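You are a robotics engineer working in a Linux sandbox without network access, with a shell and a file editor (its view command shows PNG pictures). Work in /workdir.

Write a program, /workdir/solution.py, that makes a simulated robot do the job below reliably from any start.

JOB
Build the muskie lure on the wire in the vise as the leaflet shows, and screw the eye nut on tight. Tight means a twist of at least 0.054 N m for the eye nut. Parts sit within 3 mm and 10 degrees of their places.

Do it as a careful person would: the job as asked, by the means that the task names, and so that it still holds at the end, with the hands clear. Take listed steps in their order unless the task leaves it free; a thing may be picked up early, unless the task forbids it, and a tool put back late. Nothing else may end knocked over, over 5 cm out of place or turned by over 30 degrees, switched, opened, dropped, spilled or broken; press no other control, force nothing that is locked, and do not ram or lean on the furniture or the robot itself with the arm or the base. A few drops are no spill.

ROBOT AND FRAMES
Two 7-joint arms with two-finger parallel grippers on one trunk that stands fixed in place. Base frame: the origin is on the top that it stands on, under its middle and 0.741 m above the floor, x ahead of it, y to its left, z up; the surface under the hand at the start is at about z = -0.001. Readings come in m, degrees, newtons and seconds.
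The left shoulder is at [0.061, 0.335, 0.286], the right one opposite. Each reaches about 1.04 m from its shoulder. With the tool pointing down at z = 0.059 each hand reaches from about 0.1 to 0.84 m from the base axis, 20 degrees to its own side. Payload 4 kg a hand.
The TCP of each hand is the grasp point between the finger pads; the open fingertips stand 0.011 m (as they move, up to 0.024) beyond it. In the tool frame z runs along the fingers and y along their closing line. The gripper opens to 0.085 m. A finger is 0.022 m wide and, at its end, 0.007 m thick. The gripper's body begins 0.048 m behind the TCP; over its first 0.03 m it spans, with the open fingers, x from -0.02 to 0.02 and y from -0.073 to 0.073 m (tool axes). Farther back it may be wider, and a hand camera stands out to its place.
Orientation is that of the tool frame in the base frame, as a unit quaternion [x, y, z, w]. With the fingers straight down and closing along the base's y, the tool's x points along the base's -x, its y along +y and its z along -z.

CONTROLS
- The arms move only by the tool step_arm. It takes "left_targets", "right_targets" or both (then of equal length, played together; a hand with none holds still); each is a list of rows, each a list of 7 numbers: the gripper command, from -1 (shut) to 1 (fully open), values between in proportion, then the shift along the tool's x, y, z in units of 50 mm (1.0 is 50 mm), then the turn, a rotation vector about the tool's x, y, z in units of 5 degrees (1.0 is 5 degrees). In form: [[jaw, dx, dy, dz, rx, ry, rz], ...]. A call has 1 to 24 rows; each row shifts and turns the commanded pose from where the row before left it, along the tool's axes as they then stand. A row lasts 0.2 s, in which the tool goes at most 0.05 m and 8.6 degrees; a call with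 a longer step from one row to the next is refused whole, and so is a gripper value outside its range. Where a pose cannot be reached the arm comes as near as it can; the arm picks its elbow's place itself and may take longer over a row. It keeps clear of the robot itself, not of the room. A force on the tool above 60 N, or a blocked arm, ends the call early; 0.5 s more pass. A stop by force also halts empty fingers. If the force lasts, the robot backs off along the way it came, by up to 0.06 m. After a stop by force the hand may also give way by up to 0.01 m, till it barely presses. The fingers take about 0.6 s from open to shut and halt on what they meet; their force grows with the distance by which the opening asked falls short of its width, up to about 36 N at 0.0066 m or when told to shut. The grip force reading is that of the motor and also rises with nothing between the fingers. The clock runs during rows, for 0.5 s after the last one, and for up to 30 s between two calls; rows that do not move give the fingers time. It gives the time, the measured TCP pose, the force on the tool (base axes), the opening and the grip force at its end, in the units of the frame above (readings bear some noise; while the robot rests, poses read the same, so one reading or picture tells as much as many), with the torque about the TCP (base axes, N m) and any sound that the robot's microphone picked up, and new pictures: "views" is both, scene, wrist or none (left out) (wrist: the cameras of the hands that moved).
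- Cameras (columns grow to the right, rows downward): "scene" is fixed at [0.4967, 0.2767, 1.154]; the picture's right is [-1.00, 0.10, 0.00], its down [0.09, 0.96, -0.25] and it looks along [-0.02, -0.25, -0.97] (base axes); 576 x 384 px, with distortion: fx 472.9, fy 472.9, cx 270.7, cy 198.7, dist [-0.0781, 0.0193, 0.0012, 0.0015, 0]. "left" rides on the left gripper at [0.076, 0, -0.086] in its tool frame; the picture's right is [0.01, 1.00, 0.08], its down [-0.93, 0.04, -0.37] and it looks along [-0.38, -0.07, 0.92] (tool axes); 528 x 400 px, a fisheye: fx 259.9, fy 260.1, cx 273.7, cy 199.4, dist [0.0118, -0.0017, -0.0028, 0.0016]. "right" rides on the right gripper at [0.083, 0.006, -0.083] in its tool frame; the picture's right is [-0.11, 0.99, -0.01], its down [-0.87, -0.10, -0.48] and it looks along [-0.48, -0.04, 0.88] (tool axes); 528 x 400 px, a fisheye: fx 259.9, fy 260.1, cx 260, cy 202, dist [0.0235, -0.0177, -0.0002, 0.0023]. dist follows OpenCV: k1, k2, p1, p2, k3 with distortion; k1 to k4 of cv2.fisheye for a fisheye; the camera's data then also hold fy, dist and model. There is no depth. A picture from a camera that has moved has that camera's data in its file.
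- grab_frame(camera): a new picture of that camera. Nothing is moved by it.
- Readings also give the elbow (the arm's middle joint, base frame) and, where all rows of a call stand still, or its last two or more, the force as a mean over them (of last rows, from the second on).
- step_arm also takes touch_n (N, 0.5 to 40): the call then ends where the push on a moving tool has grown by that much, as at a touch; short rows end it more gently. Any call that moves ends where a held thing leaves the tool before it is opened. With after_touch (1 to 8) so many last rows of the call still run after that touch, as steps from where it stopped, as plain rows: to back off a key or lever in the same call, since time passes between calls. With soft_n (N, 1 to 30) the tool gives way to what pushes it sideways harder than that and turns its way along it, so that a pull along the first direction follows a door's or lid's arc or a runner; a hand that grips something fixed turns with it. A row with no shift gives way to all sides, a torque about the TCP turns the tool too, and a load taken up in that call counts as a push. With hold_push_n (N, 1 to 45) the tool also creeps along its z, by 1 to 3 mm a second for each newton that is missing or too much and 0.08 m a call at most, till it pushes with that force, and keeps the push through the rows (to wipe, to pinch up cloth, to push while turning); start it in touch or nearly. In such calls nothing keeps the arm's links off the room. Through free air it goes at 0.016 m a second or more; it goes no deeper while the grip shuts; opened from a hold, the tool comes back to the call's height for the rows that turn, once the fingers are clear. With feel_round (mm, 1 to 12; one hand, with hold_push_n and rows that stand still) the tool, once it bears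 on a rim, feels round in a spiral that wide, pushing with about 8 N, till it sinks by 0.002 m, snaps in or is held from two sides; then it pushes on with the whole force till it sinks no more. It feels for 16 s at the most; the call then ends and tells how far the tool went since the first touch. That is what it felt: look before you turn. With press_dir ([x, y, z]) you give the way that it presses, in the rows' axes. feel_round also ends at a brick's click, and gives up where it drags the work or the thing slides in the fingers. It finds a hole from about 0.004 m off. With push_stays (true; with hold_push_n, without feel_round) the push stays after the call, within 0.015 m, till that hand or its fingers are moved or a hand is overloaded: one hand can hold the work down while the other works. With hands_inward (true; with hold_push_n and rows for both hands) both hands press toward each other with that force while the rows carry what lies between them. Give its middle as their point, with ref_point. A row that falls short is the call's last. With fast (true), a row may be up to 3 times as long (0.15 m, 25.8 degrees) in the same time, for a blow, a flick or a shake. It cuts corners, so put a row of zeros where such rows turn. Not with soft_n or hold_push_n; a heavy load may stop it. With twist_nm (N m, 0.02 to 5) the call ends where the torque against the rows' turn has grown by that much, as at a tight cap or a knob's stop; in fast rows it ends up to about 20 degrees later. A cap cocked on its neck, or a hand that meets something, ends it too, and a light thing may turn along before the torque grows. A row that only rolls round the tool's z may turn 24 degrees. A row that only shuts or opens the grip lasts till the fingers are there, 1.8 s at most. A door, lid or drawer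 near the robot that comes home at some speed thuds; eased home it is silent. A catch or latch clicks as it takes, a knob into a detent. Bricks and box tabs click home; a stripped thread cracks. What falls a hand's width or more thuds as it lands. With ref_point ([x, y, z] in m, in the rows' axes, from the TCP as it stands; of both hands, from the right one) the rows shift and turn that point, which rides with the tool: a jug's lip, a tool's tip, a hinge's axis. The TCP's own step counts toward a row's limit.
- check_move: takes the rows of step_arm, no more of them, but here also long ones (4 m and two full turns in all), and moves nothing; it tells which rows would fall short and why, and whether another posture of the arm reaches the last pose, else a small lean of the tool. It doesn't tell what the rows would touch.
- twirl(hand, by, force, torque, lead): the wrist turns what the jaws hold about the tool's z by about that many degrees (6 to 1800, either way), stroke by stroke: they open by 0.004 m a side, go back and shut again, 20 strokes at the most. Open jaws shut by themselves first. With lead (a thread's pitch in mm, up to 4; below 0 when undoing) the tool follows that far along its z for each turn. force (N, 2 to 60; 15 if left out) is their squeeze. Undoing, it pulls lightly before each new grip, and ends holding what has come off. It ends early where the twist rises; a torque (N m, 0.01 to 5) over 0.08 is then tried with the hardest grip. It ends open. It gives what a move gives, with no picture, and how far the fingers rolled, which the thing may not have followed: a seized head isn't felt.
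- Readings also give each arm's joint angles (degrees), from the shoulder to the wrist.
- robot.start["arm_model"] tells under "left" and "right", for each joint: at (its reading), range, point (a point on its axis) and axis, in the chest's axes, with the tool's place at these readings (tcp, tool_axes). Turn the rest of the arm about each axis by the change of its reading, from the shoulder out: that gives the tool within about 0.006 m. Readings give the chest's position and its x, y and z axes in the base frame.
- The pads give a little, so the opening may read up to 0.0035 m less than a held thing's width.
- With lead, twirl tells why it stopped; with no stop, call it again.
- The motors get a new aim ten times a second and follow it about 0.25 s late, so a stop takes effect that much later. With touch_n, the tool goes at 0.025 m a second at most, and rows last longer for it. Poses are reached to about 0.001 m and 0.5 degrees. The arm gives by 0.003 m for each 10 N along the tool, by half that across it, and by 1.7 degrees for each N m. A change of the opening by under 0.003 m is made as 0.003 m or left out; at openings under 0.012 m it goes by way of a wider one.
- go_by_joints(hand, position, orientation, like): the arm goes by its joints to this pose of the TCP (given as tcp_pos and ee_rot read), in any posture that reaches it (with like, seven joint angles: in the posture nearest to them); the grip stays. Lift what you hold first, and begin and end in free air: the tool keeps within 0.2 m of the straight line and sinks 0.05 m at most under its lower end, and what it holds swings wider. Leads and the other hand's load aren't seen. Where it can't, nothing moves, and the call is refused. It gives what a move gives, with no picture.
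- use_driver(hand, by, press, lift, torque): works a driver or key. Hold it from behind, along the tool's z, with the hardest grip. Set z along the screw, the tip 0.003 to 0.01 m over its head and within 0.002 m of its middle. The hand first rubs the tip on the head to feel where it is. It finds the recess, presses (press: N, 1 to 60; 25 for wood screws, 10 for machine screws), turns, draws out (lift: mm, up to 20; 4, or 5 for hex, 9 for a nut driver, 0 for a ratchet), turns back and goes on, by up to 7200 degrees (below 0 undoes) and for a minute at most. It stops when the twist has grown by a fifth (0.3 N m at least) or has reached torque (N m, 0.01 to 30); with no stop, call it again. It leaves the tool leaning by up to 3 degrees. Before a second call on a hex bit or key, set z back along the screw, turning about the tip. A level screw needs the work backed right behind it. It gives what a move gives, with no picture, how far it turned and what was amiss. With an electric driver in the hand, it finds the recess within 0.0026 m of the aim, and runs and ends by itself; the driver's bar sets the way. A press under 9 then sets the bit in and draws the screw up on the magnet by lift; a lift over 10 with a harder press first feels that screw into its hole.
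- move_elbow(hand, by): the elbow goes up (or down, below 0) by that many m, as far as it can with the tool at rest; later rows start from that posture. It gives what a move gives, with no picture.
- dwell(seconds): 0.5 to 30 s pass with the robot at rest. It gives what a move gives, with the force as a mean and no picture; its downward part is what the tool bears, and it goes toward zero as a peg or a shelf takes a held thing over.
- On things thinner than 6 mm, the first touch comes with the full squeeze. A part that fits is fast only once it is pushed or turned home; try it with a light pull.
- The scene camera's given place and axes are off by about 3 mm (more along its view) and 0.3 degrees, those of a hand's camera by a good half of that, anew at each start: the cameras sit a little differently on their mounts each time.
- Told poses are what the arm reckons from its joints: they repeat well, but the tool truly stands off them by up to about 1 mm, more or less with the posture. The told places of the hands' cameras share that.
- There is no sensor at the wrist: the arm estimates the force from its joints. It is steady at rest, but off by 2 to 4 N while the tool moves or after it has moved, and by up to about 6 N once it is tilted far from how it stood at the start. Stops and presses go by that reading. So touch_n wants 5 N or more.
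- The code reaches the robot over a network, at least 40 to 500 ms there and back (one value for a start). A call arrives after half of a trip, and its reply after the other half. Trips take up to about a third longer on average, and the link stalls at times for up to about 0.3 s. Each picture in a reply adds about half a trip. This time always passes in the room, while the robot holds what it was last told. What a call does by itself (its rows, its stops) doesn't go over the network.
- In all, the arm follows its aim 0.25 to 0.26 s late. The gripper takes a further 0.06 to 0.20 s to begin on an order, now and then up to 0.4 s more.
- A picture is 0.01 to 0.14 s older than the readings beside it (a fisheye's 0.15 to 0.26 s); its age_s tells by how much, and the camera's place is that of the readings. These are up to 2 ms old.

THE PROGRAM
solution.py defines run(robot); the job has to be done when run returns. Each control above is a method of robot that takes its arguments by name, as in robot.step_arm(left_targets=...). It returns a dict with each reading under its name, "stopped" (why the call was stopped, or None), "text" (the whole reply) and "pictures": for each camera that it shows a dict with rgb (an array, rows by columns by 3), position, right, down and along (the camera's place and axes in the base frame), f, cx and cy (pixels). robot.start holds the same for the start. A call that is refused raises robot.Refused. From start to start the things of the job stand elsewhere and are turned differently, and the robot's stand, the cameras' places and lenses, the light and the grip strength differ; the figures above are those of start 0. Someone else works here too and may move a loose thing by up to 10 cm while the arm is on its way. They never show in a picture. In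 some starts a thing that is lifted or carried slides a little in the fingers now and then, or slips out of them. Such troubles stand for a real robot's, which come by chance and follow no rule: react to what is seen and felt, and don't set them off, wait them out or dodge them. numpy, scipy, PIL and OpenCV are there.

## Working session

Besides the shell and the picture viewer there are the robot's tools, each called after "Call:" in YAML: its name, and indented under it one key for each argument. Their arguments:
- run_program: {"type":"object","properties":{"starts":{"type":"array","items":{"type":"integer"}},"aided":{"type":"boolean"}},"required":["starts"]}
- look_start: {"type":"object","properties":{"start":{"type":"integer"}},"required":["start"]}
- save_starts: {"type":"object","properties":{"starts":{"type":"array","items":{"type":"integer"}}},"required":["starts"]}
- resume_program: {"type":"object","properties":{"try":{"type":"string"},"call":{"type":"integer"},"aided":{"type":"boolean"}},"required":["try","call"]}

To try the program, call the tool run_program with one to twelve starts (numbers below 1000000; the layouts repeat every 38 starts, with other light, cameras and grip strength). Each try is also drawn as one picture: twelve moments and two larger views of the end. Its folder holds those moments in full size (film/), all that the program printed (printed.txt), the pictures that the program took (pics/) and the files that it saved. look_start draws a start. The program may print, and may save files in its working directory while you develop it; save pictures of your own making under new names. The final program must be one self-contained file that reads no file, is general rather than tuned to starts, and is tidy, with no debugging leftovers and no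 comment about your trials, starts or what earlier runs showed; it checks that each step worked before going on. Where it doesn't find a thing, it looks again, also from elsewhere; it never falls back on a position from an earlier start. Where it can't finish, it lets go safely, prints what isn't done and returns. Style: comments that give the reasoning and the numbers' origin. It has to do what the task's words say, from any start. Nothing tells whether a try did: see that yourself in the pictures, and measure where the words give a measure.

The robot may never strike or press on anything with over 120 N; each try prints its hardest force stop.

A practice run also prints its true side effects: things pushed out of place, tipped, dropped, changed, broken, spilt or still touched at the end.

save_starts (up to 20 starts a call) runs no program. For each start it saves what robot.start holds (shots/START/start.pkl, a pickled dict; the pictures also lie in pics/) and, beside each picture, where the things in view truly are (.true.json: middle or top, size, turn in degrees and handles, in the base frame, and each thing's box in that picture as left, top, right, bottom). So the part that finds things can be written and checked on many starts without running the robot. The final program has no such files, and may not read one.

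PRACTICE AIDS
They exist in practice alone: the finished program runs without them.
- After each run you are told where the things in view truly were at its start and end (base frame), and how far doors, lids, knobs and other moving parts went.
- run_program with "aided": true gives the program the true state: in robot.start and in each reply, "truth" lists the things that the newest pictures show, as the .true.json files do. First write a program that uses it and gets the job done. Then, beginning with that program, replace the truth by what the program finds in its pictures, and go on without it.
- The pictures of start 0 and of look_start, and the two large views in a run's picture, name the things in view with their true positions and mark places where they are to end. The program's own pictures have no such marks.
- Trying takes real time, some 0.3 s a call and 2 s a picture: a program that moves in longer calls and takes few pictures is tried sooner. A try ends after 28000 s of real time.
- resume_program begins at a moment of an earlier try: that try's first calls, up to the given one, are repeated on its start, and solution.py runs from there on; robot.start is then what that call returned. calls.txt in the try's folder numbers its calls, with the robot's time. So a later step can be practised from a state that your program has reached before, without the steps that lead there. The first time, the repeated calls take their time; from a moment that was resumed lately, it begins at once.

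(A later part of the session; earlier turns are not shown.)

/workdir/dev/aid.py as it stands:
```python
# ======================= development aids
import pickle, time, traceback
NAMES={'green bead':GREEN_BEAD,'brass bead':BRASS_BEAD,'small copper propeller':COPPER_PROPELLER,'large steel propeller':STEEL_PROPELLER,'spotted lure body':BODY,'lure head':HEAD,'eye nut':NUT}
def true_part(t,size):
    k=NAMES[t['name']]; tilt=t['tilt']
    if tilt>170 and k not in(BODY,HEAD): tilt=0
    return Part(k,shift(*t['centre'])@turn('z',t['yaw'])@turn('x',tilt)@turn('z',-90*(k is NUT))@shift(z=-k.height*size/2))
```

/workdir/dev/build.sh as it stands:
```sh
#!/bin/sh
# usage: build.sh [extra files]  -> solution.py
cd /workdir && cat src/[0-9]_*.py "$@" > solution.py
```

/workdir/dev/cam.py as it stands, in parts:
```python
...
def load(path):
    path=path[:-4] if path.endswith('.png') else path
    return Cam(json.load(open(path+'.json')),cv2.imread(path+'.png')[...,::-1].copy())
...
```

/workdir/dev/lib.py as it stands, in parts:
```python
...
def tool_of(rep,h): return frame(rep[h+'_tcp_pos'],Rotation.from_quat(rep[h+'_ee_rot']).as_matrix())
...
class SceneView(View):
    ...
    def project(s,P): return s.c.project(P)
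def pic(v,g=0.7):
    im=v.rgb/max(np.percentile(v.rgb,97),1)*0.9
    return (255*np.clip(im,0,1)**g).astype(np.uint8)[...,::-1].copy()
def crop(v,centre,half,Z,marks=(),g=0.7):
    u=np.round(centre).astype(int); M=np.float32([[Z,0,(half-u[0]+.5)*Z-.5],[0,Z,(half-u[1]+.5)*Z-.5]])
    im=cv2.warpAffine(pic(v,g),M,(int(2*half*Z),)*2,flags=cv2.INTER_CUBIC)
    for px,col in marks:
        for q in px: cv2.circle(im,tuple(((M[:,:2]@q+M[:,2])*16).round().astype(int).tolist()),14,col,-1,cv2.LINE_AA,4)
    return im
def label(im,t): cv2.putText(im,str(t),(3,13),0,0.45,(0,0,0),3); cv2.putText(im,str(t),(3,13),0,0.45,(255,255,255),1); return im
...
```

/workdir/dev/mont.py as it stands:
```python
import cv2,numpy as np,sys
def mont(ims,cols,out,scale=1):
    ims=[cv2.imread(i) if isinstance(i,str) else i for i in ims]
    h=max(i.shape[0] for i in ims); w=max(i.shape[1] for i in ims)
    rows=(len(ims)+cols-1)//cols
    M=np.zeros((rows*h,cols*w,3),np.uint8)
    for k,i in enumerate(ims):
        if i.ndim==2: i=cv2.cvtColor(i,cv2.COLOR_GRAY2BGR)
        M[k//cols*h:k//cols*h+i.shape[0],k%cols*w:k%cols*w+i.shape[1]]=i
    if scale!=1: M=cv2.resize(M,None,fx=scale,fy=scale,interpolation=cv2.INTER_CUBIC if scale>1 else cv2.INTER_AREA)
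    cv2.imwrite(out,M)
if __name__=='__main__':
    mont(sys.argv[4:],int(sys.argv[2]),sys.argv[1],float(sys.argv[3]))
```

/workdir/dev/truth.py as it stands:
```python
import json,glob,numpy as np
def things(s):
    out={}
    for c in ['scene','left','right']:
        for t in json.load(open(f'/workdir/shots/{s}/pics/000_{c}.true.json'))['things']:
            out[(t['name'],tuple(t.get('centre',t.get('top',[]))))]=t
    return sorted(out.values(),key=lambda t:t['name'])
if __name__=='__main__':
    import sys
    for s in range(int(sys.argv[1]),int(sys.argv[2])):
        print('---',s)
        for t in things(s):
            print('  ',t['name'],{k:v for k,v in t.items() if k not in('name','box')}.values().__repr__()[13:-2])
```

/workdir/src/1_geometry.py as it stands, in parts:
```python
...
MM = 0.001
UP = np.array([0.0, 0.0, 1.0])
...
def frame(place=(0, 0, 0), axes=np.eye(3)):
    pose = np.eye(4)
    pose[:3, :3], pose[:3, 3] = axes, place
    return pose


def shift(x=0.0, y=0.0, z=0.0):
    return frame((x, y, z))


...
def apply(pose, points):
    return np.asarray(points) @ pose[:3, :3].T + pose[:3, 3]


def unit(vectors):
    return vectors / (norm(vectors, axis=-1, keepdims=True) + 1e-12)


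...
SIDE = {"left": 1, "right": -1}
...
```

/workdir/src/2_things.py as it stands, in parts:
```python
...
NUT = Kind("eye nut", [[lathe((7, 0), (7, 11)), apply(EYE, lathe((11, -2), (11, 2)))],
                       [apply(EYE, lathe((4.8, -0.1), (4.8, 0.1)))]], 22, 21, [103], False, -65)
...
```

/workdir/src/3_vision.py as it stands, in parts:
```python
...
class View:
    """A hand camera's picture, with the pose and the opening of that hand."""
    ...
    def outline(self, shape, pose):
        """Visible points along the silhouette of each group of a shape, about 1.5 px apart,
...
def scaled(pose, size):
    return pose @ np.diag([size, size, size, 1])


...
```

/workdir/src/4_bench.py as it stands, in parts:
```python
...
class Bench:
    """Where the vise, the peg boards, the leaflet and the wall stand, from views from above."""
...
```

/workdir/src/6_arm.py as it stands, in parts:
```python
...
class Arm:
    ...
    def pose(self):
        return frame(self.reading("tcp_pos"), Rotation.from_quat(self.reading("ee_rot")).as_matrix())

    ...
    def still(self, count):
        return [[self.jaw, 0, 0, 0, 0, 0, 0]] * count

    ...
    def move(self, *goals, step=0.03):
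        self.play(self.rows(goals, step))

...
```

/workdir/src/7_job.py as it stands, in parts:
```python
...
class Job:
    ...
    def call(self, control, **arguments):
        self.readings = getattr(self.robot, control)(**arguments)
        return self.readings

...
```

View /workdir/runs/015_start31/film.png

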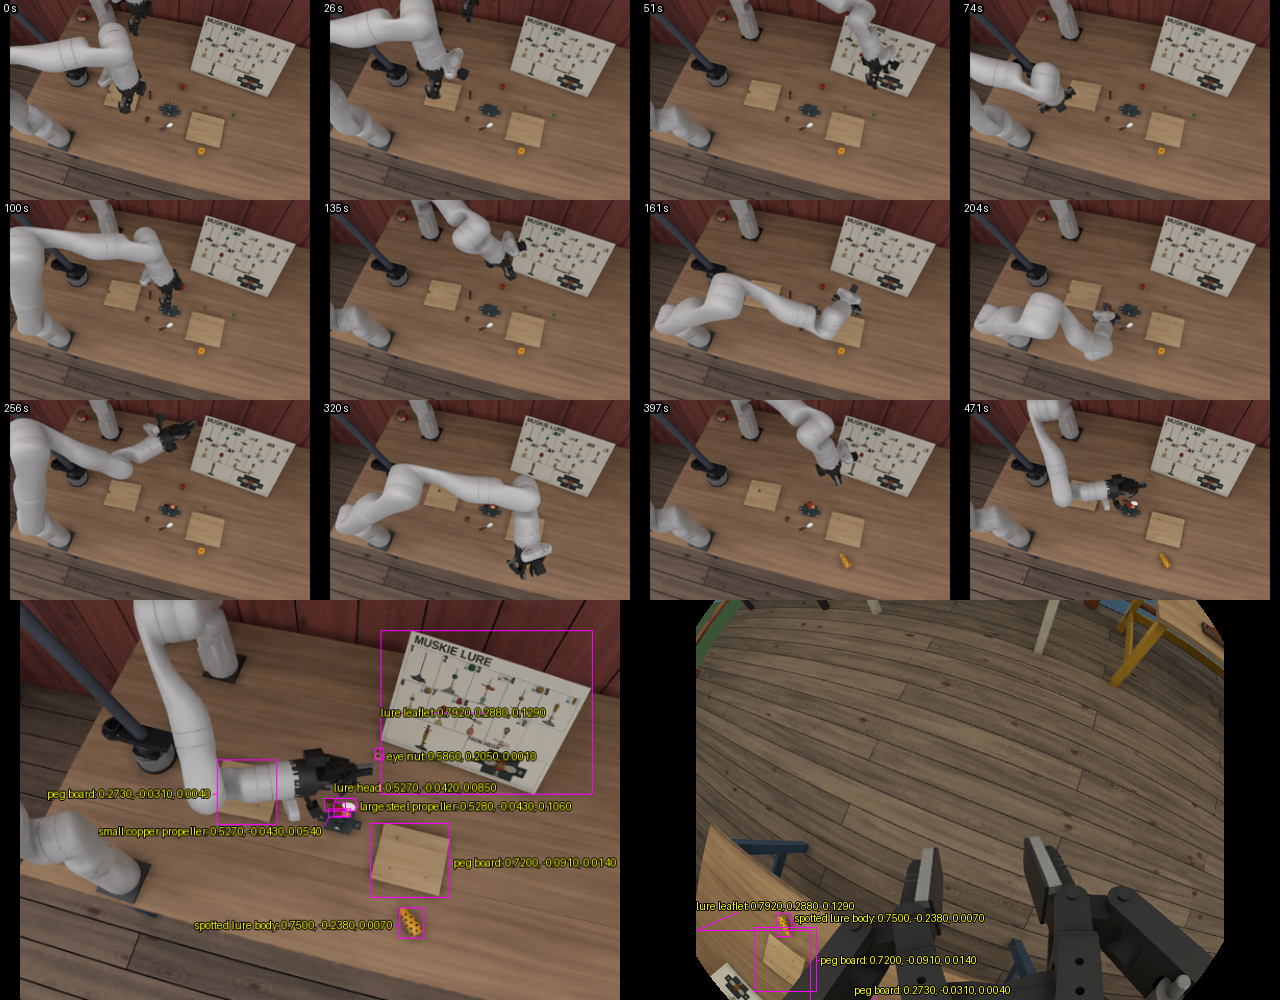

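```bash
cd /workdir/dev; cat >> lib.py <<'E'
exec(open('/workdir/dev/aid.py').read())
KIND={k.name:k for k in NAMES.values()}
class Run:
    def __init__(s,name):
        s.dir=glob.glob(f'/workdir/runs/{name}')[0]; s.calls=[]; s.notes=[]
        with open(s.dir+'/log.pkl','rb') as f:
            while True:
                try: t,x=pickle.load(f)
                except EOFError: break
                if t=='call': x['n']=len(s.calls)+1; s.calls.append(x)
                elif t=='start': s.start=x
                elif t=='bench': s.info=x; s.bench=Bench.__new__(Bench); s.bench.__dict__=x['bench']; s.err=x['err']
                else: s.notes.append((len(s.calls),t,x))
    def view(s,c,h=None):
        r=c['reply'] if 'reply' in c else c; h=h or [k for k in r['pictures'] if k in SIDE][0]
        v=View(r['pictures'][h],tool_of(r,h),r[h+'_opening'],s.err[h]); v.hand=h; v.truth=r.get('truth'); v.call=c; return v
    def shots(s,who=''): return [c for c in s.calls if c['reply'].get('pictures') and who in c['who']]
    def survey(s): return [s.view(s.start,h) for h in SIDE]+[s.view(c) for c in s.shots('survey') if 'measure_wire' not in c['who']]
    def show(s,t0,t1):
        for c in s.calls:
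            r=c['reply']
            if t0<=r['time']<=t1:
                h=c['args'].get('hand') or [k for k in SIDE if k+'_targets' in c['args']][0]
                print(c['n'],r['time'],c['who'].split('/')[-1],c['control'][:4],np.array(r[h+'_tcp_pos']),r[h+'_opening'],r[h+'_grip_force'],r[h+'_contact_force'],(r['stopped'] or '')[:60],'PIC' if r.get('pictures') else '')
E
python - <<'E'
exec(open("/workdir/dev/lib.py").read())
R=Run('015_start31'); R.show(258,277); print(); R.show(298,305.5)
ims=[]
for c in R.shots():
    t=c['reply']['time']
    if 250<t<276 or 292<t<305: ims.append(label(pic(R.view(c)),t))
mont(ims,3,'../view/a.png',0.9)
E
```

```text
127 259.0 pick go_b [0.4226 0.1968 0.3374] 0.0267 0.1 [1.1, 0.0, -2.5]  
128 261.9 pick go_b [0.2996 0.1239 0.2285] 0.0267 0.1 [-2.2, 1.2, 0.0]  
129 264.7 pick go_b [ 0.2304 -0.0533  0.1383] 0.0267 0.0 [-1.4, 0.3, 0.2]  
130 265.6 pick step [ 0.2305 -0.0531  0.1385] 0.0267 0.1 [-1.4, 0.3, 0.2]  PIC
131 266.9 pick step [ 0.2312 -0.0545  0.062 ] 0.0267 0.0 [-1.6, -1.0, -0.5]  
132 267.8 pick step [ 0.2312 -0.0545  0.0617] 0.0267 0.1 [-1.0, -0.9, -0.6]  PIC
133 268.9 touch_down step [ 0.2168 -0.0458  0.0462] 0.0267 0.1 [-1.6, -1.0, -0.7]  
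134 270.4 touch_down step [ 0.2048 -0.0414  0.0343] 0.0267 0.0 [-1.8, -0.4, -2.1]  
135 271.6 pick step [ 0.2056 -0.0409  0.0347] 0.0144 35.2 [-2.1, 0.0, -1.3]  
136 273.4 pick step [ 0.2054 -0.0413  0.1358] 0.0144 34.8 [-1.3, 0.1, -2.9]  
137 274.3 pick step [ 0.2054 -0.0413  0.1354] 0.0144 34.6 [-1.1, 0.1, -2.8]  PIC
138 275.8 bring_over_wire go_b [ 0.2761 -0.0155  0.1398] 0.0 28.0 [-3.1, 1.3, 1.0] stopped (right hand): the held thing left the tool; the comm 

147 298.8 pick step [ 0.6854 -0.2077  0.0937] 0.0417 0.0 [0.7, 4.6, -0.2]  
148 299.7 pick step [ 0.6851 -0.2078  0.0935] 0.0417 0.1 [0.6, 4.7, -1.0]  PIC
149 300.8 touch_down step [ 0.7007 -0.2095  0.0779] 0.0417 0.0 [0.3, 4.4, 0.2]  
150 302.3 touch_down step [ 0.7131 -0.2109  0.0662] 0.0417 0.1 [0.0, 4.8, -0.8]  
151 303.5 pick step [ 0.7132 -0.2109  0.0662] 0.0288 35.1 [0.0, 4.8, -0.6]  
152 305.3 pick step [ 0.7135 -0.2108  0.1804] 0.0 26.0 [-0.1, 3.3, 0.3] stopped in row 6 (left hand): the held thing left the tool;  
```

View /workdir/view/a.png

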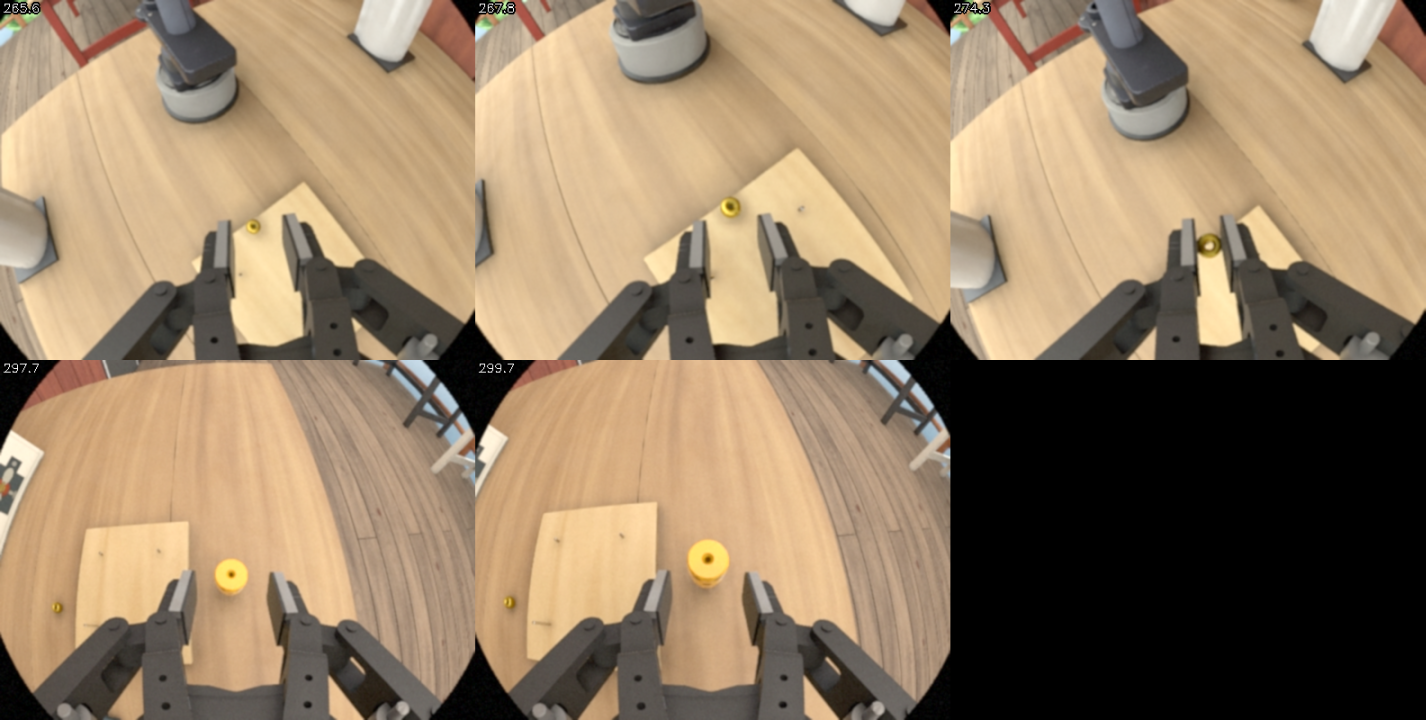

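```bash
cd /workdir/dev; python - <<'E'
exec(open("/workdir/dev/lib.py").read())
ims=[]
for n in ('015_start27','015_start9'):
    R=Run(n); print(R.info['tip'])
    for c in R.calls:
        r=c['reply']
        if 'find_tip' in c['who'] and 'touch_n' in c['args']:
            (h,(k,P)),=c['held'].items(); T=tool_of(r,h); print(r['time'],h,k[:8],((T@P)[:3,3]-R.info['tip'][h]).round(4)*1e3,r[h+'_contact_force'],'pre',R.calls[c['n']-2]['reply'][h+'_contact_force'],'STOP' if r['stopped'] else '')
    last=-1
    for c in R.shots('find_tip'):
        if c['nstack']!=last:
            v=R.view(c); last=c['nstack']; tip=R.info['tip'][v.hand]
            ims.append(label(crop(v,v.project(tip),55,3,[(v.project(tip[None]),(0,0,255))]),c['held'][v.hand][0]))
mont(ims,4,'../view/a.png',1)
E
```

```text
{'left': array([ 0.3996, -0.0269,  0.1868]), 'right': array([ 0.398 , -0.0265,  0.1866])}
184.6 left green be [-0.7 -0.3 -9.7] [-2.4, 0.8, -0.3] pre [-0.2, -0.5, -0.6] 
233.5 left copper p [-0.3  0.  -9.5] [-2.8, -0.5, -0.4] pre [-2.7, 1.8, -0.5] 
282.7 left brass be [-0.1  0.1  0.6] [-1.1, 0.9, 1.1] pre [0.6, 2.0, 1.2] STOP
288.5 left brass be [-0.7  0.4 -0.2] [-1.7, 1.8, 0.9] pre [1.1, -0.2, 0.5] STOP
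294.1 left brass be [-1.4 -1.1  0.5] [0.6, -0.7, 0.4] pre [0.3, 0.2, 1.0] STOP
299.6 left brass be [1.2 2.1 1.6] [0.7, 2.0, 1.8] pre [0.0, -0.1, 0.6] STOP
305.0 left brass be [ 3.3 -1.8  1.5] [-0.2, 1.0, 0.8] pre [-1.8, -0.9, -1.2] STOP
311.2 left brass be [ -1.9   0.7 -10.2] [0.1, 0.5, 2.9] pre [-1.5, -1.4, 1.6] 
350.2 left spotted  [-0.6 -0.2  0.2] [-0.1, 1.0, -0.3] pre [-0.4, 0.3, -0.5] STOP
355.7 left spotted  [-1.  -0.2 -0.3] [-0.7, -0.7, -2.0] pre [0.0, -0.6, -0.2] STOP
361.4 left spotted  [ 0.  -2.6  0.3] [-0.2, -1.2, -0.9] pre [-0.4, -0.7, 2.6] STOP
366.9 left spotted  [-0.1  2.2  2.5] [0.6, -1.0, 0.5] pre [-1.4, -2.4, 2.9] STOP
372.6 left spotted  [ 2.3 -0.3  2.5] [0.4, -1.1, 1.7] pre [-2.3, -0.4, 0.5] STOP
378.9 left spotted  [-2.6 -0.2 -9.5] [-0.3, 0.4, 1.4] pre [0.3, 0.5, -0.5] 
422.8 left brass be [ -0.3   0.  -10. ] [-1.8, -0.2, 0.0] pre [-0.3, 1.6, -0.5] 
454.9 left red head [ 0.2  0.2 -9.6] [-1.1, -0.2, 0.1] pre [0.5, 0.2, -0.6] 
486.8 left steel pr [ 0.2 -0.6 -9.9] [-0.7, 1.4, -0.4] pre [0.2, 0.3, -0.1] 
531.9 left eye nut [ 0.  -1.2  2.5] [-2.5, -1.6, -0.9] pre [-0.2, -1.3, -0.9] STOP
{'left': array([0.2957, 0.109 , 0.2073]), 'right': array([0.2965, 0.1089, 0.2075])}
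196.4 right green be [-0.8 -0.6  0.6] [0.6, -1.9, 0.5] pre [1.1, -2.5, 0.7] STOP
201.3 right green be [-0.9 -0.2  0.8] [1.3, -2.3, 1.6] pre [0.4, -2.4, 1.6] STOP
206.2 right green be [-2.3  0.9  1.7] [1.8, -2.2, 2.0] pre [1.5, -2.5, 2.3] STOP
211.2 right green be [ 2.4 -1.1  2.9] [0.9, -2.2, 2.6] pre [0.1, -2.7, 1.6] STOP
216.8 right green be [ -1.7  -2.3 -10. ] [1.0, -2.5, 1.5] pre [1.2, -2.2, 1.6] 
304.3 left copper p [ -0.4   0.3 -10.1] [-2.3, -1.3, 1.3] pre [-1.2, -2.1, 1.8] 
365.0 right brass be [-0.9 -0.4 -9.1] [-1.5, -2.9, 2.9] pre [0.6, -2.2, 2.8] 
405.9 right spotted  [-0.7  1.   0.9] [0.0, -0.1, 0.5] pre [0.0, 0.6, 0.7] STOP
411.2 right spotted  [  0.3  -0.3 -11. ] [-0.4, 1.1, 0.7] pre [-0.2, 0.9, 0.6] 
458.9 left brass be [-0.6  0.1 -9.8] [-0.7, -5.5, 2.4] pre [0.9, -3.2, 2.5] 
496.4 left red head [ 0.1  0.  -9.9] [0.4, -1.5, 1.5] pre [0.3, -2.0, 1.1] 
545.5 left steel pr [  0.4  -0.  -10.2] [-0.7, -0.9, 1.4] pre [-0.9, -1.4, 1.1] 
627.4 left eye nut [0.5 1.9 1.1] [3.7, 2.7, 1.9] pre [2.4, -2.5, 2.3] STOP
```

View /workdir/view/a.png

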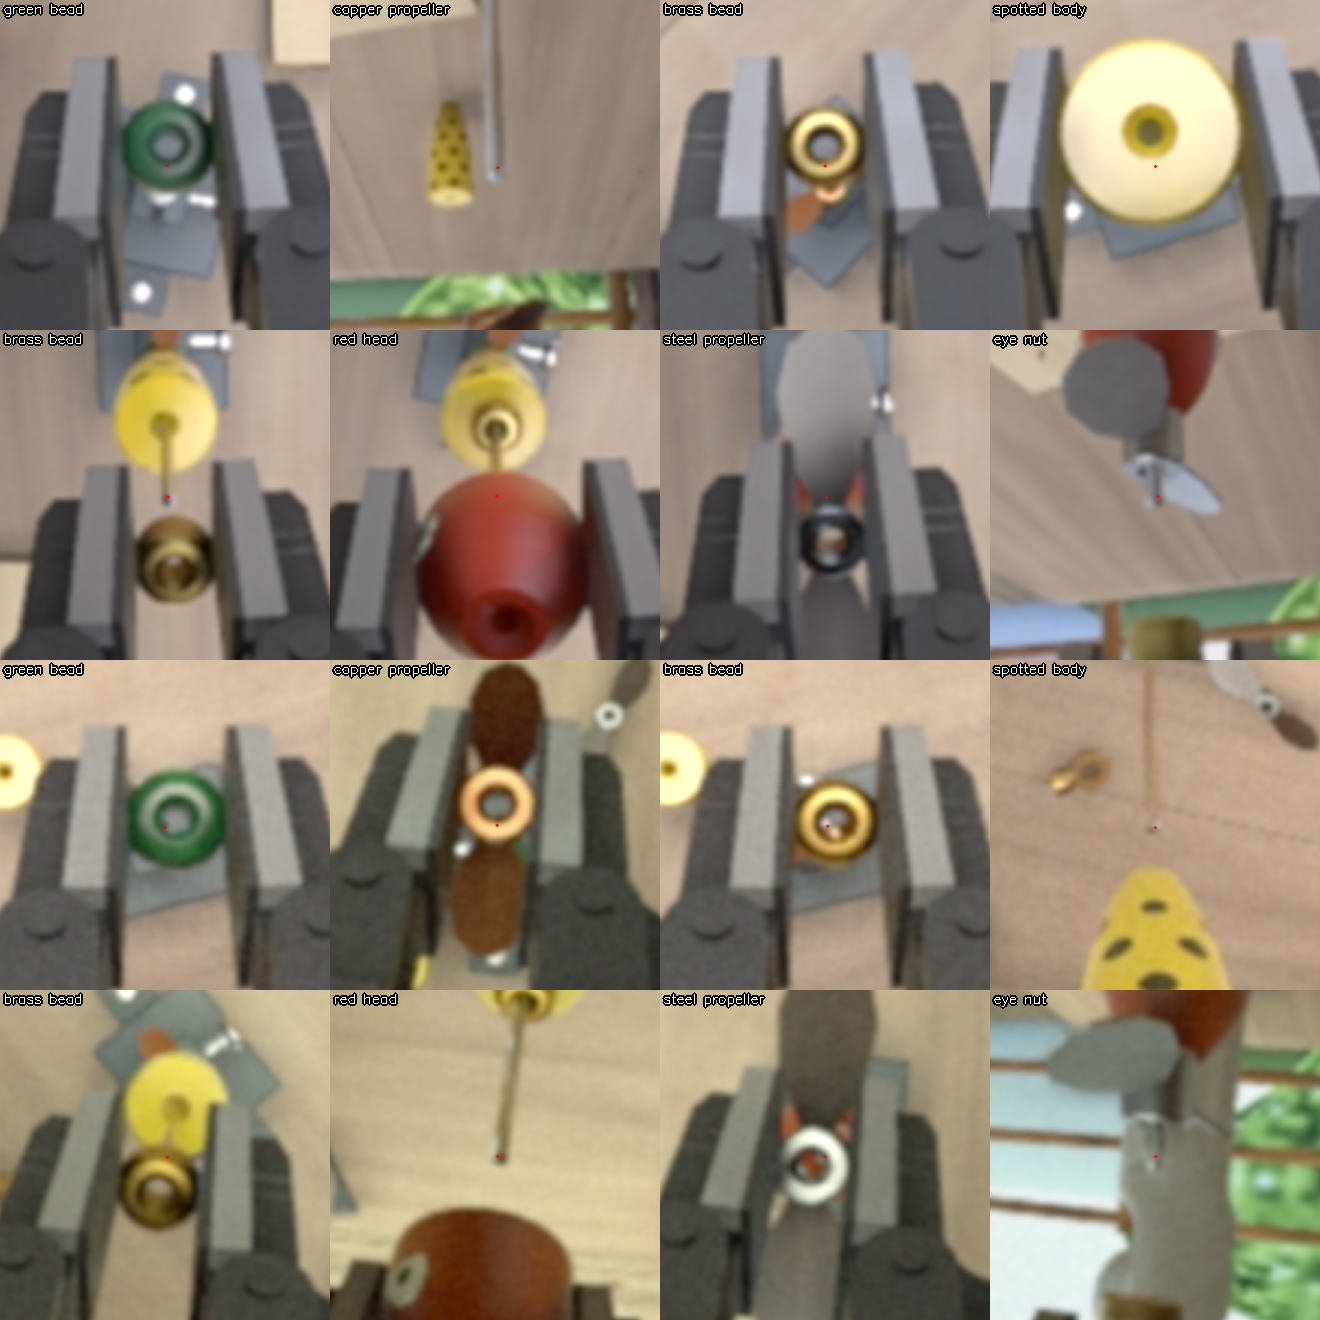

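```bash
cd /workdir/dev; python - <<'E'
exec(open("/workdir/dev/lib.py").read())
ims=[]
for n in ('015_start3','015_start27','015_start9','015_start31'):
    R=Run(n); print(n,R.info['tip']['left'],R.bench.size)
    C=[c for c in R.calls if c['wanted'] and c['wanted'][0]=='eye nut' and c['nstack']>3]
    for c in C:
        r=c['reply']
        if 'find_tip' in c['who'] and c['held']:
            (h,(k,P)),=c['held'].items(); T=tool_of(r,h); print(c['n'],r['time'],((T@P)[:3,3]-R.info['tip'][h]).round(4)*1e3,r[h+'_opening'],r[h+'_contact_force'],'STOP' if r['stopped'] else '',[(t['centre'],t['tilt']) for t in r.get('truth',[]) if t['name']=='eye nut' and r.get('pictures')], apply(T@P,(0,0,.016*R.bench.size)) if r.get('pictures') else '')
    print('ring centre in tool',apply(P,(0,0,.021*R.bench.size))*1e3)
    S=[c for c in C if c['reply'].get('pictures')]; k=[i for i,c in enumerate(S) if 'find_tip' in c['who']][0]
    for c in S[k-2:k+2] if len(S)>k+1 else S[k-3:k+1]:
        v=R.view(c); P=scaled(v.tool@c['held'][v.hand][1] if c['held'] else c['wanted'][1],R.bench.size)
        ims.append(crop(v,v.project(apply(P,(0,0,.012))),55,3,[(v.outline(NUT.shape,P)[1][::2],(0,0,255))]))
mont(ims,4,'../view/a.png',1)
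E
```

```text
015_start3 [ 0.4262 -0.1054  0.1854] 0.9300945129759974
268 501.2 [ 0.2 -0.1 24. ] 0.0204 [-0.1, 3.0, -0.2]  [([0.426, -0.106, 0.224], 1)] [ 0.4264 -0.1055  0.2243]
269 502.4 [-0.9  0.5  7.2] 0.0204 [0.1, 3.0, -0.9]  [] 
270 504.6 [ 0.1 -0.1  0.4] 0.0204 [-1.2, 2.6, -2.1] STOP [] 
271 505.6 [-1.3 -0.3 15.9] 0.0 [-2.5, -0.2, -0.6] STOP [] 
ring centre in tool [-9.3673  0.0647 21.8109]
015_start27 [ 0.3996 -0.0269  0.1868] 0.9213987323511877
268 528.2 [-0.3 -0.1 24.8] 0.0204 [-0.1, 0.3, -0.8]  [([0.398, -0.026, 0.226], 1)] [ 0.3994 -0.027   0.2264]
269 529.6 [ 0.2 -0.2  7.1] 0.0204 [-0.2, -1.3, -0.9]  [] 
270 531.9 [ 0.  -1.2  2.5] 0.0204 [-2.5, -1.6, -0.9] STOP [] 
271 533.0 [-0.1  0.9 16.5] 0.0 [-0.9, 0.7, -2.1] STOP [] 
ring centre in tool [-9.5734 -0.6709 22.1308]
015_start9 [0.2957 0.109  0.2073] 1.0131536390185067
319 624.6 [-0.2  0.3 24.8] 0.0224 [2.2, -1.8, 0.6]  [([0.297, 0.109, 0.249], 1)] [0.2955 0.1093 0.2484]
320 625.7 [ 0.2 -0.4  6.6] 0.0224 [2.4, -2.5, 2.3]  [] 
321 627.4 [0.5 1.9 1.1] 0.0 [3.7, 2.7, 1.9] STOP [] 
ring centre in tool [-9.0099 -1.2521 21.7249]
015_start31 [ 0.5273 -0.042   0.1953] 0.9671340744687776
237 455.3 [-0.4 -0.2 25.1] 0.0213 [-0.3, 4.2, -1.1]  [([0.528, -0.042, 0.236], 7)] [ 0.5269 -0.0422  0.2359]
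238 456.3 [ 0.3 -0.2  6.8] 0.0213 [-0.7, 2.6, -1.0]  [] 
239 458.4 [-0.2 -1.4 -0.1] 0.0216 [-1.4, 1.4, 0.1] STOP [] 
240 459.9 [-0.4 -0.5 15. ] 0.0216 [-1.2, 4.2, -0.4]  [] 
241 461.6 [ 0.6  1.1 14.6] 0.0216 [-1.3, 4.6, -1.3]  [([0.528, -0.041, 0.225], 2)] [ 0.528  -0.0409  0.2254]
242 462.4 [-0.2 -0.9  7.8] 0.0216 [-1.6, 2.7, -0.9]  [] 
243 464.3 [-0.  -1.3  0.5] 0.0216 [-0.2, 2.7, 1.6] STOP [] 
244 465.2 [ 0.3  0.4 16.2] 0.0216 [-1.0, 3.3, 0.0]  [] 
245 466.2 [ 0.3  0.  15.8] 0.0216 [-0.9, 3.6, 0.8]  [([0.528, -0.042, 0.226], 2)] [ 0.5276 -0.042   0.2265]
246 467.0 [-2.9 -0.7  6.4] 0.0216 [0.2, 3.9, -0.8]  [] 
247 468.5 [-3.6 -2.5  2.8] 0.0141 [0.3, -1.3, 1.4] STOP [] 
ring centre in tool [-7.6238 -0.584  20.5967]
```

View /workdir/view/a.png

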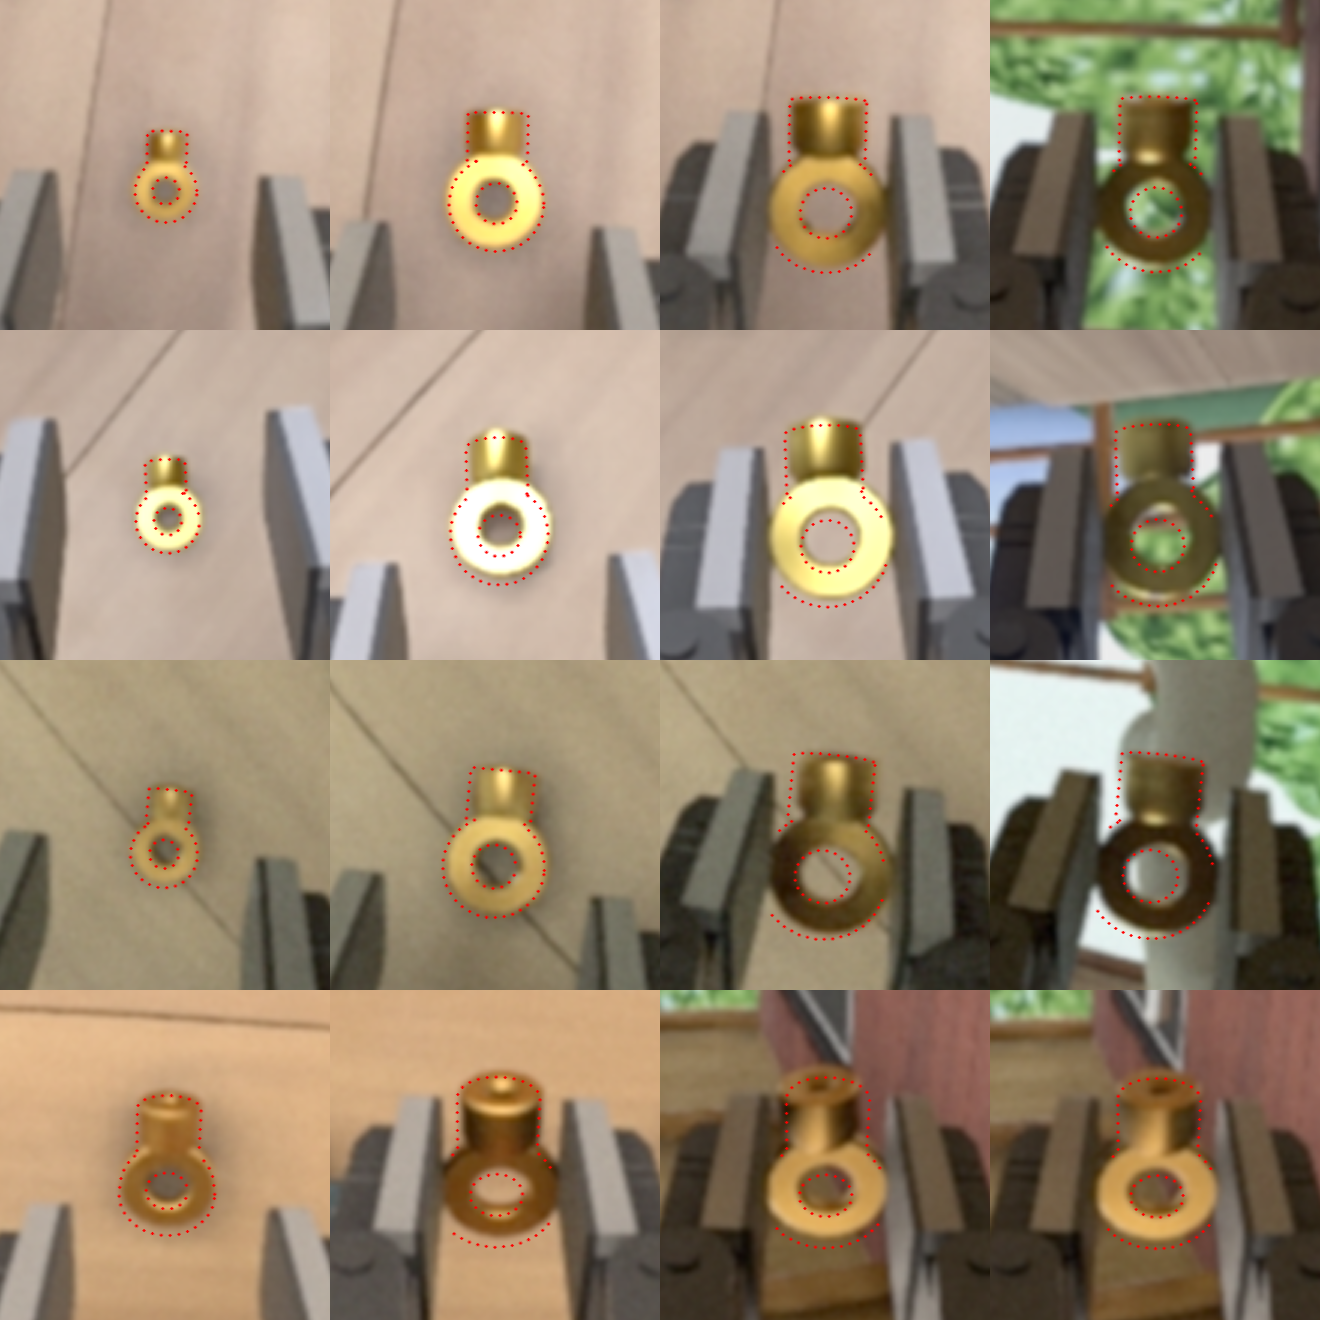

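```bash
cd /workdir; cat > dev/x1.py <<'E'
def run(robot):
    j=Job(robot); a=j.arms['left']; a.jaw=-1.; T0=shift(z=-.024)@a.pose
    def rep(tag,pic=False):
        r=j.call('step_arm',left_targets=a.still(3),views='wrist' if pic else 'none')
        print(tag,((a.pose-T0)[:3,3]*1e3).round(1),r['left_mean force'],r['left_opening'],r['stopped'] or '',r.get('heard',''),[(t['centre'],t['tilt']) for t in r['truth'] if t['name']=='eye nut' and pic])
    a.move(shift(z=.005)@T0,step=.01); rep('s',1)
    def step(d):
        r=j.call('step_arm',left_targets=[[-1,*(np.array(d)*MM@a.pose[:3,:3]/.05),0,0,0]]); 
        if r.get('heard') or r['stopped']: print(r.get('heard'),r['stopped'])
    for i in range(9): step((0,0,-.75)); rep('d%d'%i,i in(4,6,8))
    for i in range(10): step((0,0,.75)); rep('u%d'%i,i in(3,5,7,9))
E
dev/build.sh dev/x1.py
```

```text
(no output)
```

Call:
resume_program:
  try: "015_start3"
  call: 268
  aided: true

```text
start 3: the program ran to its end; ended at 543 s after 40 calls; force stops 0; side effects: mp nut is still touched; picture: runs/016_start3/film.png
truly, at the start (base frame, m): green bead middle [0.615, 0.013, -0.002], turned 113.0 degrees; small copper propeller middle [0.332, -0.219, -0.003], turned 129.0 degrees; brass bead middle [0.373, -0.167, -0.004], turned 37.0 degrees; spotted lure body middle [0.378, -0.013, 0.024], turned -119.0 degrees; brass bead middle [0.588, -0.133, 0.01], turned 11.0 degrees; lure head middle [0.477, 0.002, 0.005], turned -30.0 degrees; large steel propeller middle [0.688, -0.005, -0.003], turned 177.0 degrees; eye nut middle [0.432, -0.042, -0.004], turned 127.0 degrees; peg board middle [0.222, -0.024, 0.002], turned 5.0 degrees
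truly, at the end (base frame, m): green bead middle [0.425, -0.106, 0.037], turned 68.0 degrees; small copper propeller middle [0.425, -0.106, 0.049], turned 174.0 degrees; brass bead middle [0.426, -0.106, 0.06], turned 45.0 degrees; spotted lure body middle [0.425, -0.106, 0.098], turned -117.0 degrees; brass bead middle [0.426, -0.105, 0.136], turned -18.0 degrees; lure head middle [0.426, -0.105, 0.155], turned -36.0 degrees; large steel propeller middle [0.425, -0.106, 0.175], turned 173.0 degrees; eye nut middle [0.425, -0.106, 0.206], turned 85.0 degrees; peg board middle [0.222, -0.024, 0.002], turned 5.0 degrees; peg board middle [0.599, -0.151, 0.011], turned -19.0 degrees
s [-0.2  0.4  5. ] [0.28, 2.69, -1.49] 0.0204   [([0.425, -0.106, 0.205], 1)]
d0 [-0.2  0.5  3.9] [0.33, 3.33, -1.51] 0.0204   []
d1 [-0.2  0.5  3.9] [0.33, 3.33, -1.48] 0.0204   []
d2 [-0.1  0.3  2.9] [0.4, 3.21, -1.09] 0.0204   []
d3 [-0.2  0.5  2.1] [0.94, 2.99, -1.16] 0.0204   []
d4 [-0.2  0.5  2.1] [0.94, 3.01, -1.17] 0.0204   [([0.425, -0.106, 0.202], 1)]
d5 [-0.1  0.4  1. ] [0.23, 3.24, -1.22] 0.0204   []
d6 [0.  0.1 0.1] [1.18, 2.73, 0.07] 0.0204   [([0.426, -0.106, 0.2], 0)]
d7 [0.  0.1 0.1] [1.32, 2.61, 0.49] 0.0204   []
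d8 [ 0.   0.1 -0. ] [2.44, 2.79, 2.25] 0.0204   [([0.426, -0.106, 0.2], 0)]
u0 [ 0.   0.1 -0. ] [2.44, 2.78, 2.28] 0.0204   []
u1 [0.1 0.1 0.1] [0.65, 3.25, 0.34] 0.0204   []
u2 [-0.3  0.5  1.4] [0.11, 3.0, -1.79] 0.0204   []
u3 [-0.3  0.5  1.6] [-0.2, 3.98, 0.11] 0.0204   [([0.425, -0.106, 0.202], 0)]
u4 [-0.4  0.3  2.5] [-0.24, 4.33, -0.63] 0.0204   []
u5 [-0.4  0.3  2.5] [-0.25, 4.33, -0.59] 0.0204   [([0.425, -0.106, 0.203], 0)]
u6 [-0.4  0.5  3.4] [0.0, 4.51, -0.67] 0.0204   []
u7 [-0.2  0.7  4.4] [-0.33, 3.94, -1.6] 0.0204   [([0.425, -0.106, 0.204], 0)]
u8 [-0.2  0.4  5.3] [0.14, 3.53, -1.8] 0.0204   []
u9 [-0.2  0.4  6.1] [-0.04, 3.65, -1.39] 0.0204   [([0.425, -0.106, 0.206], 0)]
```

```bash
cd /workdir; python - <<'E'
s=open('dev/x1.py').read()
s=s[:s.index("    for i in range(9)")]+'''    a.move(T0,step=.002); rep('0',1)
    for i in range(4): step((0,0,-.75)); rep('d%d'%i,1)
    for i in range(10): step((0,0,.75)); rep('u%d'%i,i in(3,5,7,9))
'''
open('dev/x1.py','w').write(s)
E
dev/build.sh dev/x1.py
```

```text
(no output)
```

Call:
resume_program:
  try: "015_start3"
  call: 268
  aided: true

```text
start 3: the program ran to its end; ended at 535 s after 32 calls; force stops 0; side effects: mp nut is still touched; picture: runs/017_start3/film.png
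truly, at the start (base frame, m): green bead middle [0.615, 0.013, -0.002], turned 113.0 degrees; small copper propeller middle [0.332, -0.219, -0.003], turned 129.0 degrees; brass bead middle [0.373, -0.167, -0.004], turned 37.0 degrees; spotted lure body middle [0.378, -0.013, 0.024], turned -119.0 degrees; brass bead middle [0.588, -0.133, 0.01], turned 11.0 degrees; lure head middle [0.477, 0.002, 0.005], turned -30.0 degrees; large steel propeller middle [0.688, -0.005, -0.003], turned 177.0 degrees; eye nut middle [0.432, -0.042, -0.004], turned 127.0 degrees; peg board middle [0.222, -0.024, 0.002], turned 5.0 degrees
truly, at the end (base frame, m): green bead middle [0.425, -0.106, 0.037], turned 68.0 degrees; small copper propeller middle [0.425, -0.106, 0.049], turned 174.0 degrees; brass bead middle [0.426, -0.106, 0.06], turned 45.0 degrees; spotted lure body middle [0.425, -0.106, 0.098], turned -117.0 degrees; brass bead middle [0.426, -0.105, 0.136], turned -18.0 degrees; lure head middle [0.426, -0.105, 0.155], turned -36.0 degrees; large steel propeller middle [0.425, -0.106, 0.175], turned 173.0 degrees; eye nut middle [0.426, -0.106, 0.204], turned 84.0 degrees; peg board middle [0.222, -0.024, 0.002], turned 5.0 degrees; peg board middle [0.599, -0.151, 0.011], turned -19.0 degrees
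s [-0.3  0.5  5.3] [0.28, 2.69, -1.49] 0.0204   [([0.425, -0.106, 0.205], 1)]
0 [0.1 0.2 0.2] [-1.55, 4.46, -1.93] 0.0204   [([0.426, -0.106, 0.2], 0)]
d0 [0.1 0.3 0.1] [-2.66, 5.26, -0.37] 0.0204   [([0.426, -0.106, 0.2], 0)]
d1 [0.1 0.3 0.1] [-3.23, 5.44, 1.45] 0.0204   [([0.426, -0.106, 0.2], 0)]
d2 [0.1 0.3 0.1] [-3.3, 5.47, 1.36] 0.0204   [([0.426, -0.106, 0.2], 0)]
d3 [ 0.1  0.3 -0. ] [-3.68, 5.89, 2.94] 0.0204   [([0.426, -0.106, 0.2], 0)]
u0 [ 0.1  0.3 -0. ] [-3.7, 5.9, 2.89] 0.0204   []
u1 [ 0.1  0.3 -0. ] [-3.44, 5.62, 1.42] 0.0204   []
u2 [0.1 0.3 0.1] [-3.12, 5.28, -0.06] 0.0204   []
u3 [0.1 0.3 0.1] [-2.75, 4.95, -1.55] 0.0204   [([0.426, -0.106, 0.2], 0)]
u4 [0.1 0.3 0.2] [-2.37, 4.63, -3.06] 0.0204   []
u5 [0.1 0.3 0.2] [-2.34, 4.68, -3.04] 0.0204   [([0.426, -0.106, 0.2], 0)]
u6 [ 0.  -0.3  2.1] [-0.63, 4.48, -1.84] 0.0204   []
u7 [0.2 0.1 3. ] [0.17, 1.62, -1.65] 0.0204   [([0.426, -0.106, 0.203], 0)]
u8 [ 0.  -0.1  4. ] [0.22, 1.45, -1.56] 0.0204   []
u9 [ 0.  -0.1  4.1] [0.2, 1.47, -1.53] 0.0204   [([0.426, -0.106, 0.204], 0)]
```

```bash
cd /workdir; python - <<'E'
s=open('dev/x1.py').read()
s=s[:s.index("    a.move(T0,step=.002)")]+'''    Y=unit(a.pose[:3,1]*(1,1,0)); X=np.cross(Y,UP)
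    for x,y in [(0,0),(0,1),(0,2),(0,3),(0,4.5),(0,-1),(0,-2),(0,-3),(0,-4.5),(1,0),(2,0),(3,0),(-1,0),(-2,0),(-3,0),(0,0)]:
        G=frame(MM*(x*X+y*Y+6*UP))@T0
        a.move(shift(z=.002)@G,step=.01); a.move(G); p0=a.pose[:3,3]; 
        for i in range(10):
            step((0,0,-1)); lag=a.pose[2,3]-(p0[2]-MM*(i+1))
            if lag>.002: break
        d=(a.pose-T0)[:3,3]*1e3; s=(p0-T0[:3,3])*1e3
        r=j.call('step_arm',left_targets=a.still(1),views='wrist')
        print((x,y),'from %.1f %.1f'%(s@X,s@Y),'to %.1f %.1f z %.1f'%(d@X,d@Y,d[2]),r['left_contact_force'],r['left_opening'],[(t['centre'],t['tilt']) for t in r['truth'] if t['name']=='eye nut'])
        step((0,0,6-d[2]+lag/MM))
'''
open('dev/x1.py','w').write(s)
E
dev/build.sh dev/x1.py
```

```text
(no output)
```

Call:
resume_program:
  try: "015_start3"
  call: 268
  aided: true

```text
start 3: the program ran to its end; ended at 681 s after 218 calls; force stops 0; side effects: none; picture: runs/018_start3/film.png
truly, at the start (base frame, m): green bead middle [0.615, 0.013, -0.002], turned 113.0 degrees; small copper propeller middle [0.332, -0.219, -0.003], turned 129.0 degrees; brass bead middle [0.373, -0.167, -0.004], turned 37.0 degrees; spotted lure body middle [0.378, -0.013, 0.024], turned -119.0 degrees; brass bead middle [0.588, -0.133, 0.01], turned 11.0 degrees; lure head middle [0.477, 0.002, 0.005], turned -30.0 degrees; large steel propeller middle [0.688, -0.005, -0.003], turned 177.0 degrees; eye nut middle [0.432, -0.042, -0.004], turned 127.0 degrees; peg board middle [0.222, -0.024, 0.002], turned 5.0 degrees
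truly, at the end (base frame, m): green bead middle [0.425, -0.106, 0.037], turned 68.0 degrees; small copper propeller middle [0.425, -0.106, 0.049], turned 174.0 degrees; brass bead middle [0.426, -0.106, 0.06], turned 45.0 degrees; spotted lure body middle [0.425, -0.106, 0.098], turned -117.0 degrees; brass bead middle [0.426, -0.105, 0.136], turned -18.0 degrees; lure head middle [0.426, -0.105, 0.155], turned -36.0 degrees; large steel propeller middle [0.425, -0.106, 0.175], turned 171.0 degrees; eye nut middle [0.445, -0.035, -0.004], turned 19.0 degrees; peg board middle [0.222, -0.024, 0.002], turned 5.0 degrees; peg board middle [0.599, -0.151, 0.011], turned -19.0 degrees
s [-0.3  0.5  5.3] [0.28, 2.69, -1.49] 0.0204   [([0.425, -0.106, 0.205], 1)]
(0, 0) from -0.3 0.3 to 0.3 0.3 z -0.1 [0.2, 4.1, 3.7] 0.0204 [([0.426, -0.106, 0.2], 0)]
(0, 1) from 0.2 0.2 to 0.1 0.2 z -0.0 [-2.4, 4.2, 2.8] 0.0204 [([0.426, -0.106, 0.2], 0)]
(0, 2) from -0.4 2.4 to -0.1 0.4 z 1.6 [-1.2, 0.6, 5.4] 0.0204 [([0.426, -0.106, 0.2], 0)]
None stopped in row 1 (left hand): the held thing left the tool; the commanded pose is now the measured one
thud None
(0, 3) from 0.3 2.7 to 0.3 2.8 z -4.3 [-2.1, 2.4, -0.2] 0.0 [([0.445, -0.035, -0.004], 103)]
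(0, 4.5) from 1.0 4.6 to 0.2 4.7 z -3.5 [-0.5, 2.7, -0.2] 0.0 [([0.445, -0.035, -0.004], 103)]
(0, -1) from -0.3 -0.8 to -0.4 -0.5 z -4.7 [-0.4, 1.8, -1.1] 0.0 [([0.445, -0.035, -0.004], 103)]
(0, -2) from -0.1 -2.1 to -0.5 -1.7 z -4.0 [-0.6, 3.5, 0.2] 0.0 [([0.445, -0.035, -0.004], 103)]
(0, -3) from -0.3 -2.6 to -0.2 -2.7 z -4.1 [0.6, 1.3, -1.4] 0.0 [([0.445, -0.035, -0.004], 103)]
(0, -4.5) from -0.0 -4.7 to -1.0 -5.5 z -4.2 [-0.8, 2.4, -0.5] 0.0 [([0.445, -0.035, -0.004], 103)]
(1, 0) from 1.4 0.2 to 1.2 -0.7 z -3.7 [-0.1, 2.2, 0.7] 0.0 [([0.445, -0.035, -0.004], 103)]
(2, 0) from 1.5 0.8 to 1.5 0.5 z -4.9 [-1.3, 2.1, -2.1] 0.0 [([0.445, -0.035, -0.004], 103)]
(3, 0) from 3.0 -0.5 to 2.6 -0.3 z -4.3 [-1.6, 2.9, 2.5] 0.0 [([0.445, -0.035, -0.004], 103)]
(-1, 0) from -1.3 0.6 to -1.3 0.8 z -4.3 [-0.7, 1.2, 0.3] 0.0 [([0.445, -0.035, -0.004], 103)]
(-2, 0) from -1.3 -0.2 to -1.5 0.2 z -4.0 [-0.4, 2.8, -0.5] 0.0 [([0.445, -0.035, -0.004], 103)]
(-3, 0) from -3.0 0.5 to -3.0 0.6 z -4.1 [-0.2, 2.2, 0.9] 0.0 [([0.445, -0.035, -0.004], 103)]
(0, 0) from 0.1 -0.6 to -0.1 -0.2 z -3.8 [-1.9, 0.7, 0.8] 0.0 [([0.445, -0.035, -0.004], 103)]
```

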